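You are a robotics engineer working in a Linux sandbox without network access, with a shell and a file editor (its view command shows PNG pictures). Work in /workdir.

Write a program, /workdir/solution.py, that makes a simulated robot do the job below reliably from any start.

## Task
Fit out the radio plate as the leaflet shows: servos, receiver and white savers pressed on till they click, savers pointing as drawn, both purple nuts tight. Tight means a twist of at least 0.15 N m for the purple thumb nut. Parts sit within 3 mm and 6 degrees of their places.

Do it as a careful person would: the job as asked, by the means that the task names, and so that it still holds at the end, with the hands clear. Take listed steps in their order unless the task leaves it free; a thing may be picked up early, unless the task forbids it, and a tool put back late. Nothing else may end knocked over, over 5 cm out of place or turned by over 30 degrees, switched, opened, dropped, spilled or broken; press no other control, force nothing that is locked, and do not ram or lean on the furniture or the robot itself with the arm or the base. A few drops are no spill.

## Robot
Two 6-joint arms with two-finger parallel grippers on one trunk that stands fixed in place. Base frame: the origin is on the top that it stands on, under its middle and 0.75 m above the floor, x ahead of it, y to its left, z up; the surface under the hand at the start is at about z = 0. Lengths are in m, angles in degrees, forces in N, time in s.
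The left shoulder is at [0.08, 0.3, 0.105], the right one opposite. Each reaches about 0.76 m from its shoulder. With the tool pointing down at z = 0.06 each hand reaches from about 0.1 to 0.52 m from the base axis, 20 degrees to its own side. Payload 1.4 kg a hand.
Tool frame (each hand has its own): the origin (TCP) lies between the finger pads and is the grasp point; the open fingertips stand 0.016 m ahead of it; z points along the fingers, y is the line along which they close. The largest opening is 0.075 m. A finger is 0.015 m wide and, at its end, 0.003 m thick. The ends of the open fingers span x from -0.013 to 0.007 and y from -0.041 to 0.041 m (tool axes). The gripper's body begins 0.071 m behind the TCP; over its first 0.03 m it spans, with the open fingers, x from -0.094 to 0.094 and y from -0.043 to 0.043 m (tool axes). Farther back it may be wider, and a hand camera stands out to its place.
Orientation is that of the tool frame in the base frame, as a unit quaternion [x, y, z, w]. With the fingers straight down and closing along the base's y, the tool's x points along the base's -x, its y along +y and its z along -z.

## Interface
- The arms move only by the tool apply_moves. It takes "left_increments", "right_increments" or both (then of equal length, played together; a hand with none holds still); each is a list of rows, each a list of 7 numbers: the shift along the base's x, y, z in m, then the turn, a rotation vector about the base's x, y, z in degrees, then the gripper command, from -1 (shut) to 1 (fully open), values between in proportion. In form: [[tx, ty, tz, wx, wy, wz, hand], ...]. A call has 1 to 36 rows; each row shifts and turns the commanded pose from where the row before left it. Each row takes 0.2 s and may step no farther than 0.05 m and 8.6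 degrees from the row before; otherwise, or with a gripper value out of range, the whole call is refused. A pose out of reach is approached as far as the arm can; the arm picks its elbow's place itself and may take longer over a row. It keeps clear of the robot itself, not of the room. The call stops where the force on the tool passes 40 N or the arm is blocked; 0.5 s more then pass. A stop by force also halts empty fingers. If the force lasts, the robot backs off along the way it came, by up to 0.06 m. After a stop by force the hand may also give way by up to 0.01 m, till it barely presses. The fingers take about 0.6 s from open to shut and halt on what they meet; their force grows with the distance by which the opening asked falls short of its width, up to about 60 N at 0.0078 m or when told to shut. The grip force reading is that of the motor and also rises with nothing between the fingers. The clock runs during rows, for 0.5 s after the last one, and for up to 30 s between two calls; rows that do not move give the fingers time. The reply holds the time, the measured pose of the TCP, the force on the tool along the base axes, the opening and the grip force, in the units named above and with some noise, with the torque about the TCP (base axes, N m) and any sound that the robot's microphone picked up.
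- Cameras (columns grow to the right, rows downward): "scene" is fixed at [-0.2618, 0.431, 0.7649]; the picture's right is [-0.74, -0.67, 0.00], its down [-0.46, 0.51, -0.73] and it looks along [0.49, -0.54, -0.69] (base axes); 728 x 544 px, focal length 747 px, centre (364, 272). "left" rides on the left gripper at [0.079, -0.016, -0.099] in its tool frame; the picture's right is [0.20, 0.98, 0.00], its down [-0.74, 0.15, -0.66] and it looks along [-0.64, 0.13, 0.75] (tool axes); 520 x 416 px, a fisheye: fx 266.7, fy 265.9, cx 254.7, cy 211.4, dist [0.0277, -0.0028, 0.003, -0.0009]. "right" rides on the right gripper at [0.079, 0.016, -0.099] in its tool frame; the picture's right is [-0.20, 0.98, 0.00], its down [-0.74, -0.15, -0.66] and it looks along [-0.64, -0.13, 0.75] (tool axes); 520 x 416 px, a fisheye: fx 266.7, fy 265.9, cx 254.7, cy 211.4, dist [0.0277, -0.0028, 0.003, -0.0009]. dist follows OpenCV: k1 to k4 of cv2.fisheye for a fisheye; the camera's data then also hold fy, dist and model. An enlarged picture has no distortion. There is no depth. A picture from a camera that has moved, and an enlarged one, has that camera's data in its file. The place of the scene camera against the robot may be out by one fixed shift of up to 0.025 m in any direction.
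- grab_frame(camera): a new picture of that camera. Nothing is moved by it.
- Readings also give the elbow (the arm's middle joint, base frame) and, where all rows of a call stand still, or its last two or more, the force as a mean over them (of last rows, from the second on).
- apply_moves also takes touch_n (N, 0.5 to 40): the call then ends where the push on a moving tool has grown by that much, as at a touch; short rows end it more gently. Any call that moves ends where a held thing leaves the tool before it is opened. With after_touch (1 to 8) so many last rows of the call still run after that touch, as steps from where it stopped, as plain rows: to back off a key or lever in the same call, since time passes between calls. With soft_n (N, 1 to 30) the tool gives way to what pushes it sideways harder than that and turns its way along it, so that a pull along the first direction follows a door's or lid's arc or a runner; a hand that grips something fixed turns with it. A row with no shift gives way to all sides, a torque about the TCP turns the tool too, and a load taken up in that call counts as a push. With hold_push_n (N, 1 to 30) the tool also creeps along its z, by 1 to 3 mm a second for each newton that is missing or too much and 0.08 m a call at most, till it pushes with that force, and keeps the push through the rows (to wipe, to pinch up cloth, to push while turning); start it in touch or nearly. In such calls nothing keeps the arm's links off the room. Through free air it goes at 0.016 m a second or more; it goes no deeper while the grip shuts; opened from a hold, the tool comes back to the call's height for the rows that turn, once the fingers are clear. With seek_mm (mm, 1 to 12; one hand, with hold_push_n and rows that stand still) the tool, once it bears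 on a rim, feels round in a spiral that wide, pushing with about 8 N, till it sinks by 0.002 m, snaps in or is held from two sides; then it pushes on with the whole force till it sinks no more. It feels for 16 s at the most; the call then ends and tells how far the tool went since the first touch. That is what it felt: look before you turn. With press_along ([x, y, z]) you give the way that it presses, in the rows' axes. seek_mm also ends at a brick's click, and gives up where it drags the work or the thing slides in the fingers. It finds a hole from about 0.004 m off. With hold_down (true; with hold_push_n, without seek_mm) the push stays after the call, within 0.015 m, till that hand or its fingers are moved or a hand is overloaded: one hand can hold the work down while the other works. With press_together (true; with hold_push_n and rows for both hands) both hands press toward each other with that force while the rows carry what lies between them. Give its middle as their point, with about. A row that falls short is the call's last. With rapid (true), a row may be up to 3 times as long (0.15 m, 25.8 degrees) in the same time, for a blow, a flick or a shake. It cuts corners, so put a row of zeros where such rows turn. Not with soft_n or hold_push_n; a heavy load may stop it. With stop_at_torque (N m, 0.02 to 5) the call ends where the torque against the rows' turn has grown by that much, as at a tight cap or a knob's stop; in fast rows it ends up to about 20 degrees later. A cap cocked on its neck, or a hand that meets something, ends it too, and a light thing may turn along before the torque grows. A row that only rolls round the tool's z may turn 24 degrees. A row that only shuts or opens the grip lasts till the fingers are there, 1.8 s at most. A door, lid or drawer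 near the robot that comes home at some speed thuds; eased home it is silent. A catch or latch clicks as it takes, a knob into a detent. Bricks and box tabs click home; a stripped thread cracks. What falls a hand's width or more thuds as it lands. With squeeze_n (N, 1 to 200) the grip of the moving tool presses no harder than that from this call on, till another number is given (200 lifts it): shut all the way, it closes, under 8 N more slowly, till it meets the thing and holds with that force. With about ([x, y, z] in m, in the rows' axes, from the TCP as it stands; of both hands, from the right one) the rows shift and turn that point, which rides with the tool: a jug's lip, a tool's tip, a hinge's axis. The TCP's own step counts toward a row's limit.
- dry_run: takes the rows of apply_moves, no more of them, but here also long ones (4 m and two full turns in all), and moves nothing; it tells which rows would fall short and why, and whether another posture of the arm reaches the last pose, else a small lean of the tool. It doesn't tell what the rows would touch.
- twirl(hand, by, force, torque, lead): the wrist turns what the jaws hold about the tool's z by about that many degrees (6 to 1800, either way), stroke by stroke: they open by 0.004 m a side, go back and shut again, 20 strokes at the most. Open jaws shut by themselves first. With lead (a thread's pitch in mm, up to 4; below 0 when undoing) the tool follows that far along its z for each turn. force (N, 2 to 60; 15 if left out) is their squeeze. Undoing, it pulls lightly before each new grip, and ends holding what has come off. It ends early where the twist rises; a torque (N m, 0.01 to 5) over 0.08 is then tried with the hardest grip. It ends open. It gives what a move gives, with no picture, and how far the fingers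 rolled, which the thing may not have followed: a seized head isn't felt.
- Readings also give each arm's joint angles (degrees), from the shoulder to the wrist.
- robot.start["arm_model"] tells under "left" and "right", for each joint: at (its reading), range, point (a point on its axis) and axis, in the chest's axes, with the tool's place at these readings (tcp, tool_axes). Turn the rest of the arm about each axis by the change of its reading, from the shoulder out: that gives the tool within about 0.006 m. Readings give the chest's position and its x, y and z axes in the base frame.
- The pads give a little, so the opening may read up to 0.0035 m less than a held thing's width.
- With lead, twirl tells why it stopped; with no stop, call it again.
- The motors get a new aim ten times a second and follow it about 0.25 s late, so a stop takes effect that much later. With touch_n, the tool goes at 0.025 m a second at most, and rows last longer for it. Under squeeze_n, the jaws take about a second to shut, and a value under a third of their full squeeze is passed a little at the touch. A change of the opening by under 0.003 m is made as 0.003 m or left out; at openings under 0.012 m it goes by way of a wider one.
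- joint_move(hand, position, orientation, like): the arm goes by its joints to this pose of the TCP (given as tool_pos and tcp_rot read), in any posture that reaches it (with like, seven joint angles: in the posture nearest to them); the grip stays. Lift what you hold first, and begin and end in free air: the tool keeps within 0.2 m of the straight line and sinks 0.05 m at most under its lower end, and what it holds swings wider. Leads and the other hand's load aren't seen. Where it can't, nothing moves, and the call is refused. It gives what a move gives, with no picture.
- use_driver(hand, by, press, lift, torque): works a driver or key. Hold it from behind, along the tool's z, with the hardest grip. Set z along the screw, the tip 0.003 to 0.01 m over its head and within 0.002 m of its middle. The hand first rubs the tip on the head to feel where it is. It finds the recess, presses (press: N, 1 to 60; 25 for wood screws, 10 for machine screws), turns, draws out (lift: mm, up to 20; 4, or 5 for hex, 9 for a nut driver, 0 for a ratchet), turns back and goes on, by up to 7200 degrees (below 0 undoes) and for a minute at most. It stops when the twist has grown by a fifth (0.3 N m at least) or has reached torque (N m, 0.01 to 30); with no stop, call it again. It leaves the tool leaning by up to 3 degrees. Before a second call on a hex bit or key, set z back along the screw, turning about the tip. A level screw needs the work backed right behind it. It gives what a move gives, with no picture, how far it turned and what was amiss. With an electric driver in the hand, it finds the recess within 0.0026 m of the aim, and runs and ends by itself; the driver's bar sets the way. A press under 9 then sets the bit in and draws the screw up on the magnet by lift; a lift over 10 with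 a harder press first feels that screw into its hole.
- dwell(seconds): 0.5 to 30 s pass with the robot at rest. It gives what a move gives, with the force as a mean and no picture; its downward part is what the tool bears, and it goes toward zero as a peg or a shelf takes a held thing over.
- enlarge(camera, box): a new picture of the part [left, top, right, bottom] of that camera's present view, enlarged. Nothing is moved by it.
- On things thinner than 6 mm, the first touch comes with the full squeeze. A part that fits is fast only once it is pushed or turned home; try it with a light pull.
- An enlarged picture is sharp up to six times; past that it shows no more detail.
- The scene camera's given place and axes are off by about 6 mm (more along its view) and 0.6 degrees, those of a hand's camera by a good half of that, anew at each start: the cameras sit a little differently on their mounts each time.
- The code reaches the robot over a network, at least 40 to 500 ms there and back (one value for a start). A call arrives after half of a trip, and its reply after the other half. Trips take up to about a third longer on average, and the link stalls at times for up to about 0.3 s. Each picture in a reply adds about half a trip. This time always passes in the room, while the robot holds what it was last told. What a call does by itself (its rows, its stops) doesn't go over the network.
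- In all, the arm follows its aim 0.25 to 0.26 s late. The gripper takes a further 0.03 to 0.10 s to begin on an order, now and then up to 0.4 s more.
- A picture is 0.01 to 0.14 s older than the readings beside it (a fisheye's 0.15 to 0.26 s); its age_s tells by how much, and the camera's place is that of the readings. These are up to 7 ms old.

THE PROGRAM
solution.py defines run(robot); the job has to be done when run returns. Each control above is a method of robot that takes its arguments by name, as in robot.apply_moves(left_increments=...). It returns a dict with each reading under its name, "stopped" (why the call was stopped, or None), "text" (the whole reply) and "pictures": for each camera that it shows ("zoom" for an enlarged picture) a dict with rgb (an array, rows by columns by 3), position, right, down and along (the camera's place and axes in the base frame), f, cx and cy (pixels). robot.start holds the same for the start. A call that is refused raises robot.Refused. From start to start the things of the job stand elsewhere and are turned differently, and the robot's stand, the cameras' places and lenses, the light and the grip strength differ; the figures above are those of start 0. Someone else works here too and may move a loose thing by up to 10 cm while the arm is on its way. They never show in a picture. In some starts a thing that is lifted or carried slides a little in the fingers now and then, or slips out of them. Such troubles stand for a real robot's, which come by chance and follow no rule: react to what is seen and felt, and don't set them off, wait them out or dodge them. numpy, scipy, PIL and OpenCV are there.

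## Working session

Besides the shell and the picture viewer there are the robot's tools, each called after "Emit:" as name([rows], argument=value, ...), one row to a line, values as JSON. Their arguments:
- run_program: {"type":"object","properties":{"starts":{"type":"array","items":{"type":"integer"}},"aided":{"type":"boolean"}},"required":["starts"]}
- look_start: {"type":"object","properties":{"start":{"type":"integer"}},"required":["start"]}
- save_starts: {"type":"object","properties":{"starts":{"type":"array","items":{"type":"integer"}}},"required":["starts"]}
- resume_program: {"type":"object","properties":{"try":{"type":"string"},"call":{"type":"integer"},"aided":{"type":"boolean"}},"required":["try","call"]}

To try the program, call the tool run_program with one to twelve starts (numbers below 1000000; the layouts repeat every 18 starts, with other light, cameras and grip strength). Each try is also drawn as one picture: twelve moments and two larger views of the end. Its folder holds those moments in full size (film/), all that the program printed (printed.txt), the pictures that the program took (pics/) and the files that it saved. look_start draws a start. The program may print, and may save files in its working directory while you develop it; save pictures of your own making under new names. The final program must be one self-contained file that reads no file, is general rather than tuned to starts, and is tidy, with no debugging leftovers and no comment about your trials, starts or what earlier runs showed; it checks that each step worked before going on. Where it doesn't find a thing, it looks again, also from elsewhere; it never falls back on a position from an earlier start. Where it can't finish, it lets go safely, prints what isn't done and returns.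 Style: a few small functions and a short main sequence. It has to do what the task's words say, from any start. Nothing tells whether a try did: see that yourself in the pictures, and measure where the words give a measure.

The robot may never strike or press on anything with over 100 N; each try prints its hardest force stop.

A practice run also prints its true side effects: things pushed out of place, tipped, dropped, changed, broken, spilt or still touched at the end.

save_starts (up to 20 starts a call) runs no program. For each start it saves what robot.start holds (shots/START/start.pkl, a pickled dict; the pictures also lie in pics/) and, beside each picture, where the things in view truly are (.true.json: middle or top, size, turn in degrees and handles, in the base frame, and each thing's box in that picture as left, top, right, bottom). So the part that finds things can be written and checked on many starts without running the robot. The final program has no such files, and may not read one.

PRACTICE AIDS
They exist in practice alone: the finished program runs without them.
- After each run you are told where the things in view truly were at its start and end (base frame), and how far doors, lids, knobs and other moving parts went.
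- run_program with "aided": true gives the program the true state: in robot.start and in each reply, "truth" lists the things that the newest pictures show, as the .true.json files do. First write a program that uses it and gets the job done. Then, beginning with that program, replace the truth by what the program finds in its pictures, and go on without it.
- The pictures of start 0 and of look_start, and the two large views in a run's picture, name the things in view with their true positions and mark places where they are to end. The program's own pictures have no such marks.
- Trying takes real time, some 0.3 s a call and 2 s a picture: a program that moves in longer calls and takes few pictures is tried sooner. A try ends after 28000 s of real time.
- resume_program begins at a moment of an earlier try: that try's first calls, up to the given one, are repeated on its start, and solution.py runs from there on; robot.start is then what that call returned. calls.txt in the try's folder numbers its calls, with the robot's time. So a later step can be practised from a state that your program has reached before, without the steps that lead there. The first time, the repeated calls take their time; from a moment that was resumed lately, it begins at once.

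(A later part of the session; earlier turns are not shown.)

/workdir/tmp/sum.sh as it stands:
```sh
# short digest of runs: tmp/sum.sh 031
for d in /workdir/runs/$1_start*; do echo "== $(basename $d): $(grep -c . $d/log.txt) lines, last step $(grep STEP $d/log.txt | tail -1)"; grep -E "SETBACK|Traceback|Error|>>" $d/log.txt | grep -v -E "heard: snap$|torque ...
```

Emit:
run_program(starts=[90,93,94,96,97,99,80,85,87,82,73,86], aided=true)

```text
start 90: the program ran to its end; ended at 1497 s after 664 calls; force stops 0; side effects: none; picture: runs/038_start90/film.png
truly, at the start (base frame, m): radio plate middle [0.155, -0.12, 0.045], turned -65.0 degrees; orange battery pack middle [0.278, -0.219, 0.015], turned -4.0 degrees; yellow battery bar middle [0.352, -0.147, 0.004], turned -64.0 degrees; blue servo middle [0.379, 0.07, 0.01], turned -31.0 degrees; white servo saver middle [0.065, 0.061, 0.006], turned -52.0 degrees; red servo middle [0.166, 0.069, 0.01], turned 44.0 degrees; white servo saver middle [0.328, -0.083, 0.006], turned 131.0 degrees; green receiver middle [0.277, -0.029, 0.009], turned -9.0 degrees; purple thumb nut middle [0.332, -0.217, 0.008], turned -94.0 degrees; purple thumb nut middle [0.368, -0.332, 0.008], turned 101.0 degrees; intake trumpet middle [0.355, 0.271, 0.021], turned -90.0 degrees; intake trumpet middle [0.359, 0.323, 0.021], turned -90.0 degrees; brass thumb nut middle [0.42, 0.295, 0.008], turned -90.0 degrees; intake trumpet middle [0.359, 0.219, 0.021], turned -90.0 degrees; brass thumb nut middle [0.42, 0.36, 0.008], turned -90.0 degrees; intake trumpet middle [0.355, 0.375, 0.021], turned -90.0 degrees
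truly, at the end (base frame, m): radio plate middle [0.152, -0.12, 0.045], turned -66.0 degrees; orange battery pack middle [0.178, -0.18, 0.057], turned -66.0 degrees; yellow battery bar middle [0.178, -0.18, 0.076], turned -67.0 degrees; blue servo middle [0.123, -0.052, 0.038], turned -66.0 degrees; white servo saver middle [0.124, -0.1, 0.062], turned -66.0 degrees; red servo middle [0.14, -0.092, 0.038], turned -66.0 degrees; white servo saver middle [0.106, -0.059, 0.062], turned -67.0 degrees; green receiver middle [0.158, -0.133, 0.052], turned -67.0 degrees; purple thumb nut middle [0.211, -0.166, 0.087], turned -82.0 degrees; purple thumb nut middle [0.147, -0.194, 0.087], turned -160.0 degrees; intake trumpet middle [0.355, 0.271, 0.021], turned -90.0 degrees; intake trumpet middle [0.359, 0.323, 0.021], turned -90.0 degrees; brass thumb nut middle [0.42, 0.295, 0.008], turned -90.0 degrees; intake trumpet middle [0.359, 0.219, 0.021], turned -90.0 degrees; brass thumb nut middle [0.42, 0.36, 0.008], turned -90.0 degrees; intake trumpet middle [0.355, 0.375, 0.021], turned -90.0 degrees
The radio plate is fitted out.

start 93: the program ran to its end; ended at 2160 s after 941 calls; force stops 0; side effects: none; picture: runs/038_start93/film.png
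truly, at the start (base frame, m): radio plate middle [0.255, -0.189, 0.045], turned -111.0 degrees; orange battery pack middle [0.307, 0.003, 0.015], turned -93.0 degrees; yellow battery bar middle [0.285, -0.35, 0.004], turned -63.0 degrees; blue servo middle [0.417, -0.019, 0.01], turned 112.0 degrees; white servo saver middle [0.408, -0.158, 0.006], turned -132.0 degrees; red servo middle [0.111, 0.03, 0.01], turned -134.0 degrees; white servo saver middle [0.428, 0.047, 0.006], turned 0.0 degrees; green receiver middle [0.482, -0.001, 0.009], turned -126.0 degrees; purple thumb nut middle [0.425, -0.296, 0.008], turned 162.0 degrees; purple thumb nut middle [0.209, -0.366, 0.008], turned 155.0 degrees; intake trumpet middle [0.409, 0.273, 0.021], turned -90.0 degrees; intake trumpet middle [0.405, 0.325, 0.021], turned -90.0 degrees; intake trumpet middle [0.405, 0.221, 0.021], turned -90.0 degrees; brass thumb nut middle [0.47, 0.31, 0.008], turned -90.0 degrees; cylinder head middle [0.324, 0.25, 0.017], turned -90.0 degrees; brass thumb nut middle [0.47, 0.245, 0.008], turned -90.0 degrees
truly, at the end (base frame, m): radio plate middle [0.248, -0.191, 0.045], turned -111.0 degrees; orange battery pack middle [0.224, -0.252, 0.057], turned -111.0 degrees; yellow battery bar middle [0.224, -0.252, 0.076], turned -111.0 degrees; blue servo middle [0.275, -0.122, 0.038], turned -112.0 degrees; white servo saver middle [0.242, -0.156, 0.062], turned -111.0 degrees; red servo middle [0.259, -0.163, 0.038], turned -111.0 degrees; white servo saver middle [0.258, -0.115, 0.062], turned -112.0 degrees; green receiver middle [0.243, -0.204, 0.052], turned -111.0 degrees; purple thumb nut middle [0.192, -0.24, 0.087], turned -86.0 degrees; purple thumb nut middle [0.257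, -0.265, 0.087], turned -143.0 degrees; cylinder head middle [0.324, 0.25, 0.017], turned -90.0 degrees; intake trumpet middle [0.405, 0.325, 0.021], turned -90.0 degrees; intake trumpet middle [0.409, 0.273, 0.021], turned -90.0 degrees; intake trumpet middle [0.405, 0.221, 0.021], turned -90.0 degrees; intake trumpet middle [0.409, 0.169, 0.021], turned -90.0 degrees; brass thumb nut middle [0.47, 0.31, 0.008], turned -90.0 degrees
The radio plate is fitted out.

start 94: the program ran to its end; ended at 1459 s after 702 calls; force stops 0; side effects: none; picture: runs/038_start94/film.png
truly, at the start (base frame, m): radio plate middle [0.209, -0.138, 0.045], turned 1.0 degrees; orange battery pack middle [0.409, -0.134, 0.015], turned 153.0 degrees; yellow battery bar middle [0.224, -0.33, 0.004], turned -97.0 degrees; blue servo middle [0.11, -0.006, 0.01], turned -34.0 degrees; white servo saver middle [0.444, 0.062, 0.006], turned 45.0 degrees; red servo middle [0.556, 0.098, 0.01], turned 126.0 degrees; white servo saver middle [0.342, -0.001, 0.006], turned 134.0 degrees; green receiver middle [0.351, -0.261, 0.009], turned -67.0 degrees; purple thumb nut middle [0.466, -0.113, 0.008], turned -86.0 degrees; purple thumb nut middle [0.368, -0.195, 0.008], turned 74.0 degrees; intake trumpet middle [0.409, 0.273, 0.021], turned -90.0 degrees; intake trumpet middle [0.405, 0.325, 0.021], turned -90.0 degrees; intake trumpet middle [0.405, 0.221, 0.021], turned -90.0 degrees; brass thumb nut middle [0.47, 0.31, 0.008], turned -90.0 degrees; cylinder head middle [0.324, 0.25, 0.017], turned -90.0 degrees; brass thumb nut middle [0.47, 0.245, 0.008], turned -90.0 degrees
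truly, at the end (base frame, m): radio plate middle [0.209, -0.139, 0.045], turned 0.0 degrees; orange battery pack middle [0.276, -0.138, 0.057], turned -180.0 degrees; yellow battery bar middle [0.275, -0.138, 0.076], turned 0.0 degrees; blue servo middle [0.135, -0.139, 0.038], turned 0.0 degrees; white servo saver middle [0.18, -0.157, 0.062], turned 1.0 degrees; red servo middle [0.179, -0.139, 0.038], turned 0.0 degrees; white servo saver middle [0.135, -0.158, 0.062], turned 1.0 degrees; green receiver middle [0.223, -0.139, 0.052], turned 0.0 degrees; purple thumb nut middle [0.275, -0.103, 0.087], turned -111.0 degrees; purple thumb nut middle [0.276, -0.173, 0.087], turned -103.0 degrees; cylinder head middle [0.324, 0.25, 0.017], turned -90.0 degrees; intake trumpet middle [0.405, 0.325, 0.021], turned -90.0 degrees; intake trumpet middle [0.409, 0.273, 0.021], turned -90.0 degrees; intake trumpet middle [0.405, 0.221, 0.021], turned -90.0 degrees; intake trumpet middle [0.409, 0.169, 0.021], turned -90.0 degrees; brass thumb nut middle [0.47, 0.31, 0.008], turned -90.0 degrees
The radio plate is fitted out.

start 96: the program ran to its end; ended at 1657 s after 738 calls; force stops 0; side effects: none; picture: runs/038_start96/film.png
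truly, at the start (base frame, m): radio plate middle [0.227, -0.108, 0.045], turned -96.0 degrees; orange battery pack middle [0.421, -0.133, 0.015], turned 96.0 degrees; yellow battery bar middle [0.396, -0.286, 0.004], turned -129.0 degrees; blue servo middle [0.096, 0.069, 0.01], turned 58.0 degrees; white servo saver middle [0.299, 0.053, 0.006], turned 53.0 degrees; red servo middle [0.207, 0.074, 0.01], turned 45.0 degrees; white servo saver middle [0.366, 0.126, 0.006], turned -132.0 degrees; green receiver middle [0.155, 0.212, 0.009], turned -147.0 degrees; purple thumb nut middle [0.456, 0.092, 0.008], turned 74.0 degrees; purple thumb nut middle [0.41, 0.034, 0.008], turned 87.0 degrees; intake trumpet middle [0.355, 0.271, 0.021], turned -90.0 degrees; brass thumb nut middle [0.42, 0.295, 0.008], turned -90.0 degrees; intake trumpet middle [0.359, 0.323, 0.021], turned -90.0 degrees; brass thumb nut middle [0.42, 0.36, 0.008], turned -90.0 degrees; intake trumpet middle [0.359, 0.219, 0.021], turned -90.0 degrees; intake trumpet middle [0.355, 0.375, 0.021], turned -90.0 degrees
truly, at the end (base frame, m): radio plate middle [0.228, -0.108, 0.045], turned -96.0 degrees; orange battery pack middle [0.22, -0.174, 0.057], turned 84.0 degrees; yellow battery bar middle [0.22, -0.173, 0.076], turned -96.0 degrees; blue servo middle [0.236, -0.035, 0.038], turned -97.0 degrees; white servo saver middle [0.218, -0.033, 0.062], turned -96.0 degrees; red servo middle [0.231, -0.078, 0.038], turned -97.0 degrees; white servo saver middle [0.213, -0.076, 0.062], turned -96.0 degrees; green receiver middle [0.226, -0.122, 0.052], turned -96.0 degrees; purple thumb nut middle [0.255, -0.178, 0.087], turned 172.0 degrees; purple thumb nut middle [0.186, -0.17, 0.087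], turned -121.0 degrees; intake trumpet middle [0.355, 0.271, 0.021], turned -90.0 degrees; intake trumpet middle [0.359, 0.323, 0.021], turned -90.0 degrees; cylinder head middle [0.274, 0.3, 0.017], turned -90.0 degrees; intake trumpet middle [0.355, 0.375, 0.021], turned -90.0 degrees; intake trumpet middle [0.359, 0.219, 0.021], turned -90.0 degrees; brass thumb nut middle [0.42, 0.295, 0.008], turned -90.0 degrees
The radio plate is fitted out.

start 97: the program ran to its end; ended at 1842 s after 769 calls; force stops 0; side effects: none; picture: runs/038_start97/film.png
truly, at the start (base frame, m): radio plate middle [0.25, -0.103, 0.045], turned -140.0 degrees; orange battery pack middle [0.373, -0.255, 0.015], turned -46.0 degrees; yellow battery bar middle [0.201, -0.351, 0.004], turned -103.0 degrees; blue servo middle [0.453, -0.249, 0.01], turned 63.0 degrees; white servo saver middle [0.39, -0.089, 0.006], turned -15.0 degrees; red servo middle [0.37, 0.071, 0.01], turned -157.0 degrees; white servo saver middle [0.305, 0.069, 0.006], turned -76.0 degrees; green receiver middle [0.464, -0.072, 0.009], turned 169.0 degrees; purple thumb nut middle [0.232, -0.284, 0.008], turned -56.0 degrees; purple thumb nut middle [0.432, 0.002, 0.008], turned -25.0 degrees; intake trumpet middle [0.409, 0.273, 0.021], turned -90.0 degrees; intake trumpet middle [0.405, 0.325, 0.021], turned -90.0 degrees; intake trumpet middle [0.405, 0.221, 0.021], turned -90.0 degrees; brass thumb nut middle [0.47, 0.31, 0.008], turned -90.0 degrees; cylinder head middle [0.324, 0.25, 0.017], turned -90.0 degrees; brass thumb nut middle [0.47, 0.245, 0.008], turned -90.0 degrees
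truly, at the end (base frame, m): radio plate middle [0.249, -0.102, 0.045], turned -141.0 degrees; orange battery pack middle [0.198, -0.143, 0.057], turned -141.0 degrees; yellow battery bar middle [0.198, -0.144, 0.076], turned -141.0 degrees; blue servo middle [0.306, -0.055, 0.038], turned -141.0 degrees; white servo saver middle [0.261, -0.069, 0.062], turned -140.0 degrees; red servo middle [0.273, -0.083, 0.038], turned -141.0 degrees; white servo saver middle [0.295, -0.041, 0.062], turned -141.0 degrees; green receiver middle [0.239, -0.111, 0.052], turned -140.0 degrees; purple thumb nut middle [0.221, -0.171, 0.087], turned 151.0 degrees; purple thumb nut middle [0.176, -0.117, 0.087], turned -50.0 degrees; cylinder head middle [0.324, 0.25, 0.017], turned -90.0 degrees; intake trumpet middle [0.405, 0.325, 0.021], turned -90.0 degrees; intake trumpet middle [0.409, 0.273, 0.021], turned -90.0 degrees; intake trumpet middle [0.405, 0.221, 0.021], turned -90.0 degrees; intake trumpet middle [0.409, 0.169, 0.021], turned -90.0 degrees; brass thumb nut middle [0.47, 0.31, 0.008], turned -90.0 degrees
The radio plate is fitted out.

start 99: the program ran to its end; ended at 1475 s after 661 calls; force stops 0; side effects: none; picture: runs/038_start99/film.png
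truly, at the start (base frame, m): radio plate middle [0.321, -0.248, 0.045], turned 177.0 degrees; orange battery pack middle [0.468, -0.401, 0.015], turned -6.0 degrees; yellow battery bar middle [0.364, -0.362, 0.004], turned -114.0 degrees; blue servo middle [0.092, -0.091, 0.01], turned -25.0 degrees; white servo saver middle [0.498, -0.144, 0.006], turned -166.0 degrees; red servo middle [0.504, 0.067, 0.01], turned 0.0 degrees; white servo saver middle [0.414, -0.041, 0.006], turned 81.0 degrees; green receiver middle [0.427, -0.127, 0.009], turned -101.0 degrees; purple thumb nut middle [0.503, -0.274, 0.008], turned -144.0 degrees; purple thumb nut middle [0.397, -0.473, 0.008], turned 168.0 degrees; intake trumpet middle [0.405, 0.225, 0.021], turned -90.0 degrees; camshaft middle [0.45, 0.37, 0.019], turned -90.0 degrees; engine crankcase middle [0.345, 0.37, 0.07], turned -90.0 degrees; crankshaft middle [0.487, 0.369, 0.025], turned -90.0 degrees; brass thumb nut middle [0.47, 0.21, 0.008], turned -90.0 degrees; wooden shaft rest middle [0.47, 0.37, 0.015], turned -90.0 degrees
truly, at the end (base frame, m): radio plate middle [0.32, -0.246, 0.045], turned 176.0 degrees; orange battery pack middle [0.254, -0.241, 0.057], turned 176.0 degrees; yellow battery bar middle [0.254, -0.241, 0.076], turned -4.0 degrees; blue servo middle [0.394, -0.252, 0.038], turned 175.0 degrees; white servo saver middle [0.351, -0.23, 0.062], turned 176.0 degrees; red servo middle [0.35, -0.249, 0.038], turned 176.0 degrees; white servo saver middle [0.395, -0.234, 0.062], turned 176.0 degrees; green receiver middle [0.306, -0.245, 0.052], turned 176.0 degrees; purple thumb nut middle [0.252, -0.276, 0.087], turned 176.0 degrees; purple thumb nut middle [0.257, -0.207, 0.087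], turned -116.0 degrees; intake trumpet middle [0.405, 0.225, 0.021], turned -90.0 degrees; camshaft middle [0.45, 0.37, 0.019], turned -90.0 degrees; engine crankcase middle [0.345, 0.37, 0.07], turned -90.0 degrees; crankshaft middle [0.487, 0.369, 0.025], turned -90.0 degrees; brass thumb nut middle [0.47, 0.21, 0.008], turned -90.0 degrees; wooden shaft rest middle [0.47, 0.37, 0.015], turned -90.0 degrees
The radio plate is fitted out.

start 80: the program ran to its end; ended at 1830 s after 839 calls; force stops 0; side effects: none; picture: runs/038_start80/film.png
truly, at the start (base frame, m): radio plate middle [0.348, -0.185, 0.045], turned 82.0 degrees; orange battery pack middle [0.164, -0.349, 0.015], turned -145.0 degrees; yellow battery bar middle [0.188, -0.531, 0.004], turned -100.0 degrees; blue servo middle [0.336, -0.376, 0.01], turned 18.0 degrees; white servo saver middle [0.428, -0.325, 0.006], turned 67.0 degrees; red servo middle [0.461, -0.187, 0.01], turned 59.0 degrees; white servo saver middle [0.245, -0.164, 0.006], turned 92.0 degrees; green receiver middle [0.458, -0.572, 0.009], turned 74.0 degrees; purple thumb nut middle [0.364, -0.588, 0.008], turned -172.0 degrees; purple thumb nut middle [0.481, -0.409, 0.008], turned -31.0 degrees; camshaft middle [0.45, 0.27, 0.019], turned -90.0 degrees; engine crankcase middle [0.345, 0.27, 0.07], turned -90.0 degrees; crankshaft middle [0.487, 0.269, 0.025], turned -90.0 degrees; wooden shaft rest middle [0.47, 0.27, 0.015], turned -90.0 degrees; intake trumpet middle [0.405, 0.125, 0.021], turned -90.0 degrees; cam cover middle [0.47, 0.48, 0.012], turned -90.0 degrees
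truly, at the end (base frame, m): radio plate middle [0.348, -0.185, 0.045], turned 82.0 degrees; orange battery pack middle [0.357, -0.119, 0.057], turned -98.0 degrees; yellow battery bar middle [0.357, -0.119, 0.076], turned -99.0 degrees; blue servo middle [0.337, -0.258, 0.038], turned 81.0 degrees; white servo saver middle [0.355, -0.261, 0.062], turned 82.0 degrees; red servo middle [0.343, -0.214, 0.038], turned 82.0 degrees; white servo saver middle [0.361, -0.217, 0.062], turned 82.0 degrees; green receiver middle [0.35, -0.171, 0.052], turned 81.0 degrees; purple thumb nut middle [0.392, -0.125, 0.087], turned -113.0 degrees; purple thumb nut middle [0.323, -0.114, 0.087], turned 124.0 degrees; engine crankcase middle [0.345, 0.27, 0.07], turned -90.0 degrees; camshaft middle [0.45, 0.27, 0.019], turned -90.0 degrees; cylinder block middle [0.33, 0.49, 0.02], turned -90.0 degrees; crankshaft middle [0.487, 0.269, 0.025], turned -90.0 degrees; wooden shaft rest middle [0.47, 0.27, 0.015], turned -90.0 degrees; intake trumpet middle [0.405, 0.125, 0.021], turned -90.0 degrees
The radio plate is fitted out.

start 85: the program ran to its end; ended at 1766 s after 800 calls; force stops 0; side effects: none; picture: runs/038_start85/film.png
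truly, at the start (base frame, m): radio plate middle [0.183, -0.081, 0.045], turned -175.0 degrees; orange battery pack middle [0.412, -0.244, 0.015], turned -64.0 degrees; yellow battery bar middle [0.437, -0.307, 0.004], turned -102.0 degrees; blue servo middle [0.494, -0.035, 0.01], turned -65.0 degrees; white servo saver middle [0.282, -0.266, 0.006], turned -49.0 degrees; red servo middle [0.379, 0.055, 0.01], turned -75.0 degrees; white servo saver middle [0.345, -0.059, 0.006], turned 172.0 degrees; green receiver middle [0.472, -0.182, 0.009], turned 110.0 degrees; purple thumb nut middle [0.497, -0.254, 0.008], turned 112.0 degrees; purple thumb nut middle [0.347, -0.175, 0.008], turned -1.0 degrees; intake trumpet middle [0.409, 0.273, 0.021], turned -90.0 degrees; intake trumpet middle [0.405, 0.325, 0.021], turned -90.0 degrees; intake trumpet middle [0.405, 0.221, 0.021], turned -90.0 degrees; brass thumb nut middle [0.47, 0.31, 0.008], turned -90.0 degrees; cylinder head middle [0.324, 0.25, 0.017], turned -90.0 degrees; brass thumb nut middle [0.47, 0.245, 0.008], turned -90.0 degrees
truly, at the end (base frame, m): radio plate middle [0.182, -0.081, 0.045], turned -175.0 degrees; orange battery pack middle [0.117, -0.087, 0.057], turned 5.0 degrees; yellow battery bar middle [0.117, -0.087, 0.076], turned 5.0 degrees; blue servo middle [0.256, -0.074, 0.038], turned -175.0 degrees; white servo saver middle [0.255, -0.056, 0.062], turned -174.0 degrees; red servo middle [0.212, -0.078, 0.038], turned -175.0 degrees; white servo saver middle [0.211, -0.06, 0.062], turned -175.0 degrees; green receiver middle [0.169, -0.082, 0.052], turned -175.0 degrees; purple thumb nut middle [0.114, -0.051, 0.087], turned -95.0 degrees; purple thumb nut middle [0.12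, -0.121, 0.087], turned 34.0 degrees; cylinder head middle [0.324, 0.25, 0.017], turned -90.0 degrees; intake trumpet middle [0.409, 0.169, 0.021], turned -90.0 degrees; brass thumb nut middle [0.47, 0.245, 0.008], turned -90.0 degrees; engine leaflet middle [0.639, 0.47, 0.133], turned -90.0 degrees; radio plate leaflet middle [0.644, -0.107, 0.133], turned -90.0 degrees
The radio plate is fitted out.

start 87: the program ran to its end; ended at 1723 s after 929 calls; force stops 0; side effects: none; picture: runs/038_start87/film.png
truly, at the start (base frame, m): radio plate middle [0.334, -0.134, 0.045], turned -90.0 degrees; orange battery pack middle [0.142, -0.228, 0.015], turned 155.0 degrees; yellow battery bar middle [0.229, -0.369, 0.004], turned -103.0 degrees; blue servo middle [0.431, 0.076, 0.01], turned 29.0 degrees; white servo saver middle [0.421, -0.271, 0.006], turned 35.0 degrees; red servo middle [0.228, -0.184, 0.01], turned -81.0 degrees; white servo saver middle [0.494, -0.18, 0.006], turned 170.0 degrees; green receiver middle [0.176, 0.001, 0.009], turned 4.0 degrees; purple thumb nut middle [0.436, -0.003, 0.008], turned -59.0 degrees; purple thumb nut middle [0.402, -0.345, 0.008], turned -117.0 degrees; intake trumpet middle [0.409, 0.273, 0.021], turned -90.0 degrees; intake trumpet middle [0.405, 0.325, 0.021], turned -90.0 degrees; intake trumpet middle [0.405, 0.221, 0.021], turned -90.0 degrees; brass thumb nut middle [0.47, 0.31, 0.008], turned -90.0 degrees; cylinder head middle [0.324, 0.25, 0.017], turned -90.0 degrees; brass thumb nut middle [0.47, 0.245, 0.008], turned -90.0 degrees
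truly, at the end (base frame, m): radio plate middle [0.334, -0.134, 0.045], turned -91.0 degrees; orange battery pack middle [0.333, -0.2, 0.057], turned 89.0 degrees; yellow battery bar middle [0.333, -0.2, 0.076], turned -91.0 degrees; blue servo middle [0.335, -0.06, 0.038], turned -91.0 degrees; white servo saver middle [0.316, -0.104, 0.062], turned -90.0 degrees; red servo middle [0.334, -0.104, 0.038], turned -92.0 degrees; white servo saver middle [0.317, -0.06, 0.062], turned -90.0 degrees; green receiver middle [0.334, -0.148, 0.052], turned -91.0 degrees; purple thumb nut middle [0.368, -0.201, 0.087], turned -42.0 degrees; purple thumb nut middle [0.298, -0.2, 0.087], turned -34.0 degrees; cylinder head middle [0.324, 0.25, 0.017], turned -90.0 degrees; intake trumpet middle [0.405, 0.325, 0.021], turned -90.0 degrees; intake trumpet middle [0.409, 0.273, 0.021], turned -90.0 degrees; intake trumpet middle [0.405, 0.221, 0.021], turned -90.0 degrees; intake trumpet middle [0.409, 0.169, 0.021], turned -90.0 degrees; brass thumb nut middle [0.47, 0.31, 0.008], turned -90.0 degrees
The radio plate is fitted out.

start 82: the program ran to its end; ended at 1701 s after 728 calls; force stops 0; side effects: none; picture: runs/038_start82/film.png
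truly, at the start (base frame, m): radio plate middle [0.204, -0.16, 0.045], turned 8.0 degrees; orange battery pack middle [0.186, -0.293, 0.015], turned 47.0 degrees; yellow battery bar middle [0.288, -0.328, 0.004], turned -81.0 degrees; blue servo middle [0.266, 0.081, 0.01], turned -37.0 degrees; white servo saver middle [0.45, -0.173, 0.006], turned -172.0 degrees; red servo middle [0.37, 0.096, 0.01], turned -111.0 degrees; white servo saver middle [0.337, -0.124, 0.006], turned 10.0 degrees; green receiver middle [0.291, -0.045, 0.009], turned 0.0 degrees; purple thumb nut middle [0.397, -0.19, 0.008], turned -174.0 degrees; purple thumb nut middle [0.342, -0.248, 0.008], turned -151.0 degrees; intake trumpet middle [0.409, 0.273, 0.021], turned -90.0 degrees; intake trumpet middle [0.405, 0.325, 0.021], turned -90.0 degrees; intake trumpet middle [0.405, 0.221, 0.021], turned -90.0 degrees; brass thumb nut middle [0.47, 0.31, 0.008], turned -90.0 degrees; cylinder head middle [0.324, 0.25, 0.017], turned -90.0 degrees; brass thumb nut middle [0.47, 0.245, 0.008], turned -90.0 degrees
truly, at the end (base frame, m): radio plate middle [0.204, -0.161, 0.045], turned 8.0 degrees; orange battery pack middle [0.269, -0.152, 0.057], turned -172.0 degrees; yellow battery bar middle [0.269, -0.152, 0.076], turned 8.0 degrees; blue servo middle [0.13, -0.171, 0.038], turned 7.0 degrees; white servo saver middle [0.176, -0.183, 0.062], turned 8.0 degrees; red servo middle [0.174, -0.165, 0.038], turned 8.0 degrees; white servo saver middle [0.133, -0.189, 0.062], turned 8.0 degrees; green receiver middle [0.217, -0.159, 0.052], turned 8.0 degrees; purple thumb nut middle [0.274, -0.186, 0.087], turned -37.0 degrees; purple thumb nut middle [0.264, -0.117, 0.087], turned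 32.0 degrees; cylinder head middle [0.324, 0.25, 0.017], turned -90.0 degrees; intake trumpet middle [0.409, 0.273, 0.021], turned -90.0 degrees; intake trumpet middle [0.405, 0.221, 0.021], turned -90.0 degrees; intake trumpet middle [0.409, 0.169, 0.021], turned -90.0 degrees; brass thumb nut middle [0.47, 0.31, 0.008], turned -90.0 degrees; brass thumb nut middle [0.47, 0.245, 0.008], turned -90.0 degrees
The radio plate is fitted out.

start 73: the program ran to its end; ended at 2040 s after 899 calls; force stops 0; side effects: none; picture: runs/038_start73/film.png
truly, at the start (base frame, m): radio plate middle [0.186, 0.058, 0.045], turned -145.0 degrees; orange battery pack middle [0.305, -0.206, 0.015], turned -9.0 degrees; yellow battery bar middle [0.274, -0.328, 0.004], turned -87.0 degrees; blue servo middle [0.272, -0.114, 0.01], turned 117.0 degrees; white servo saver middle [0.215, -0.12, 0.006], turned 1.0 degrees; red servo middle [0.19, -0.215, 0.01], turned 64.0 degrees; white servo saver middle [0.335, -0.097, 0.006], turned -81.0 degrees; green receiver middle [0.367, 0.068, 0.009], turned 122.0 degrees; purple thumb nut middle [0.401, -0.142, 0.008], turned 30.0 degrees; purple thumb nut middle [0.397, -0.221, 0.008], turned 172.0 degrees; intake trumpet middle [0.355, 0.271, 0.021], turned -90.0 degrees; intake trumpet middle [0.359, 0.323, 0.021], turned -90.0 degrees; brass thumb nut middle [0.42, 0.295, 0.008], turned -90.0 degrees; intake trumpet middle [0.359, 0.219, 0.021], turned -90.0 degrees; brass thumb nut middle [0.42, 0.36, 0.008], turned -90.0 degrees; intake trumpet middle [0.355, 0.375, 0.021], turned -90.0 degrees
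truly, at the end (base frame, m): radio plate middle [0.184, 0.057, 0.045], turned -144.0 degrees; orange battery pack middle [0.131, 0.019, 0.057], turned 36.0 degrees; yellow battery bar middle [0.131, 0.019, 0.076], turned 36.0 degrees; blue servo middle [0.244, 0.101, 0.038], turned -144.0 degrees; white servo saver middle [0.198, 0.09, 0.062], turned -144.0 degrees; red servo middle [0.208, 0.075, 0.038], turned -144.0 degrees; white servo saver middle [0.233, 0.116, 0.062], turned -143.0 degrees; green receiver middle [0.173, 0.049, 0.052], turned -144.0 degrees; purple thumb nut middle [0.151, -0.01, 0.087], turned 15.0 degrees; purple thumb nut middle [0.11, 0.047, 0.087], turned -42.0 degrees; cylinder head middle [0.274, 0.3, 0.017], turned -90.0 degrees; intake trumpet middle [0.355, 0.271, 0.021], turned -90.0 degrees; intake trumpet middle [0.359, 0.323, 0.021], turned -90.0 degrees; intake trumpet middle [0.359, 0.219, 0.021], turned -90.0 degrees; intake trumpet middle [0.355, 0.375, 0.021], turned -90.0 degrees; brass thumb nut middle [0.42, 0.295, 0.008], turned -90.0 degrees
The radio plate is fitted out.

start 86: the program ran to its end; ended at 1380 s after 692 calls; force stops 0; side effects: none; picture: runs/038_start86/film.png
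truly, at the start (base frame, m): radio plate middle [0.316, -0.188, 0.045], turned -81.0 degrees; orange battery pack middle [0.17, -0.206, 0.015], turned 44.0 degrees; yellow battery bar middle [0.33, -0.356, 0.004], turned -77.0 degrees; blue servo middle [0.479, -0.212, 0.01], turned -177.0 degrees; white servo saver middle [0.505, -0.069, 0.006], turned 107.0 degrees; red servo middle [0.434, -0.008, 0.01], turned -138.0 degrees; white servo saver middle [0.337, 0.053, 0.006], turned 18.0 degrees; green receiver middle [0.337, -0.032, 0.009], turned -82.0 degrees; purple thumb nut middle [0.408, -0.409, 0.008], turned 96.0 degrees; purple thumb nut middle [0.429, -0.299, 0.008], turned 96.0 degrees; intake trumpet middle [0.405, 0.275, 0.021], turned -90.0 degrees; intake trumpet middle [0.409, 0.223, 0.021], turned -90.0 degrees; brass thumb nut middle [0.47, 0.26, 0.008], turned -90.0 degrees; intake trumpet middle [0.405, 0.171, 0.021], turned -90.0 degrees; cylinder head middle [0.324, 0.2, 0.017], turned -90.0 degrees; brass thumb nut middle [0.47, 0.195, 0.008], turned -90.0 degrees
truly, at the end (base frame, m): radio plate middle [0.316, -0.188, 0.045], turned -81.0 degrees; orange battery pack middle [0.325, -0.253, 0.057], turned 99.0 degrees; yellow battery bar middle [0.325, -0.253, 0.076], turned -81.0 degrees; blue servo middle [0.304, -0.115, 0.038], turned -81.0 degrees; white servo saver middle [0.293, -0.161, 0.062], turned -80.0 degrees; red servo middle [0.311, -0.158, 0.038], turned -82.0 degrees; white servo saver middle [0.286, -0.118, 0.062], turned -82.0 degrees; green receiver middle [0.318, -0.202, 0.052], turned -81.0 degrees; purple thumb nut middle [0.291, -0.259, 0.087], turned 176.0 degrees; purple thumb nut middle [0.36, -0.248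, 0.087], turned 113.0 degrees; cylinder head middle [0.324, 0.2, 0.017], turned -90.0 degrees; intake trumpet middle [0.409, 0.223, 0.021], turned -90.0 degrees; intake trumpet middle [0.405, 0.171, 0.021], turned -90.0 degrees; brass thumb nut middle [0.47, 0.26, 0.008], turned -90.0 degrees; brass thumb nut middle [0.47, 0.195, 0.008], turned -90.0 degrees; intake trumpet middle [0.409, 0.119, 0.021], turned -90.0 degrees
The radio plate is fitted out.
```

```bash
cd /workdir; cp -r src tmp/src_v5; bash tmp/sum.sh 038 160 16; for d in runs/038_*; do echo $(basename $d) $(grep NUT $d/log.txt | grep True | awk '{print $3,$4}' | tr '\n' ';') strokes $(grep -c NUT $d/log.txt); done; grep -h "\] placed" runs/038*/log.txt | awk '{print $NF}' | sort -n | tail -5
```

```text
== 038_start73: 490 lines, last step [868] STEP 11 t 1972.3
[146]   >>  stopped in row 8 (right hand): the held thing left the tool
[148] SETBACK it is not in the fingers as it should be
[210] SETBACK it has not clicked
[348] SETBACK the grasp missed
== 038_start80: 546 lines, last step [812] STEP 11 t 1775.1
[157] SETBACK it does not lie as it did
[431]   >>  stopped in row 4 (right hand): the held thing left the tool
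== 038_start82: 411 lines, last step [701] STEP 11 t 1635.6
[123] SETBACK it does not lie as it did
[157]   >>  stopped in row 6 (right hand): the held thing left the tool
[158] SETBACK a move was cut short
[271]   >>  stopped in row 6 (right hand): the held thing left the tool
[272] SETBACK a move was cut short
== 038_start85: 471 lines, last step [773] STEP 11 t 1711.4
[311] SETBACK it does not lie as it did
== 038_start86: 409 lines, last step [662] STEP 11 t 1324.5
== 038_start87: 579 lines, last step [899] STEP 11 t 1665.5
[149] SETBACK it does not lie as it did
[220]   >>  stopped in row 5 (right hand): the held thing left the tool
[221] SETBACK a move was cut short
[231] SETBACK it does not lie as it did
[449] SETBACK it is not in the fingers as it should be
[806] SETBACK it does not lie as it did
[819] SETBACK the grasp missed
[834] SETBACK it is not in the fingers as it should be
== 038_start90: 368 lines, last step [632] STEP 11 t 1432.4
== 038_start93: 522 lines, last step [909] STEP 11 t 2091.7
[329] SETBACK something is in the way
[445] SETBACK the grasp missed
== 038_start94: 393 lines, last step [669] STEP 11 t 1392.2
[43] SETBACK it does not lie as it did
== 038_start96: 399 lines, last step [708] STEP 11 t 1595.1
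[59] SETBACK it does not lie as it did
== 038_start97: 454 lines, last step [741] STEP 11 t 1780.8
[347]   >>  stopped in row 4 (right hand): the held thing left the tool
== 038_start99: 387 lines, last step [633] STEP 11 t 1420.4
[173] SETBACK it is not in the fingers as it should be
038_start73 0.035 2292;-0.035 2352;0.035 2307;-0.035 2367; strokes 34
038_start80 0.035 2280;-0.035 2289;0.035 2289;-0.035 2304; strokes 24
038_start82 0.035 2277;-0.035 2280;0.035 2286;-0.035 2289; strokes 22
038_start85 0.035 2292;-0.035 2331;0.035 2304;-0.035 2355; strokes 29
038_start86 0.035 2286;-0.035 2259;-0.035 2271;0.035 2298; strokes 22
038_start87 0.035 2268;-0.035 2265;-0.035 2277;0.035 2277; strokes 22
038_start90 -0.035 2265;0.035 2271;-0.035 2277;0.035 2283; strokes 22
038_start93 0.035 2280;-0.035 2256;-0.035 2274;0.035 2289; strokes 20
038_start94 0.035 2280;-0.035 2283;0.035 2292;-0.035 2292; strokes 22
038_start96 -0.035 2280;0.035 2265;0.035 2277;-0.035 2289; strokes 21
038_start97 -0.035 2262;0.035 2265;-0.035 2271;0.035 2277; strokes 22
038_start99 0.035 2262;-0.035 2271;0.035 2274;-0.035 2283; strokes 21
1.3816430608480266
1.3887987095634056
1.3965954508540035
1.5127529755830846
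1.8665483167572545
```

```bash
cd /workdir; ls; wc -l src/* final.py; cat build.py; cat solution.py; ls runs | tail -5
```

```text
__pycache__
build.py
core.py
dev.py
exp.py
final.py
fitdims.py
harness.py
mont.py
pics
py
refine.py
runs
shapes.py
shots
sol.py
solution.py
src
start0
tmp
vis.py
   129 src/a_geometry.py
   140 src/b_shapes.py
   236 src/c_vision.py
   180 src/d_arm.py
   130 src/e_room.py
   196 src/f_parts.py
   279 src/g_bench.py
   156 src/i_carry.py
    86 src/j_nuts.py
    62 src/k_main.py
  1591 final.py
  3185 total
import glob,re
s=''.join(open(f).read().rstrip()+'\n\n\n' for f in sorted(glob.glob('/workdir/src/*.py'))).rstrip()+'\n'
open('/workdir/sol.py','w').write(s)
open('/workdir/final.py','w').write(re.sub(r'(?m)^ *say\(.*\n','',s))
import sys; sys.path.insert(0,'/workdir')
import dev
def run(robot): dev.go(robot,limit=1500)
038_start93
038_start94
038_start96
038_start97
038_start99
```

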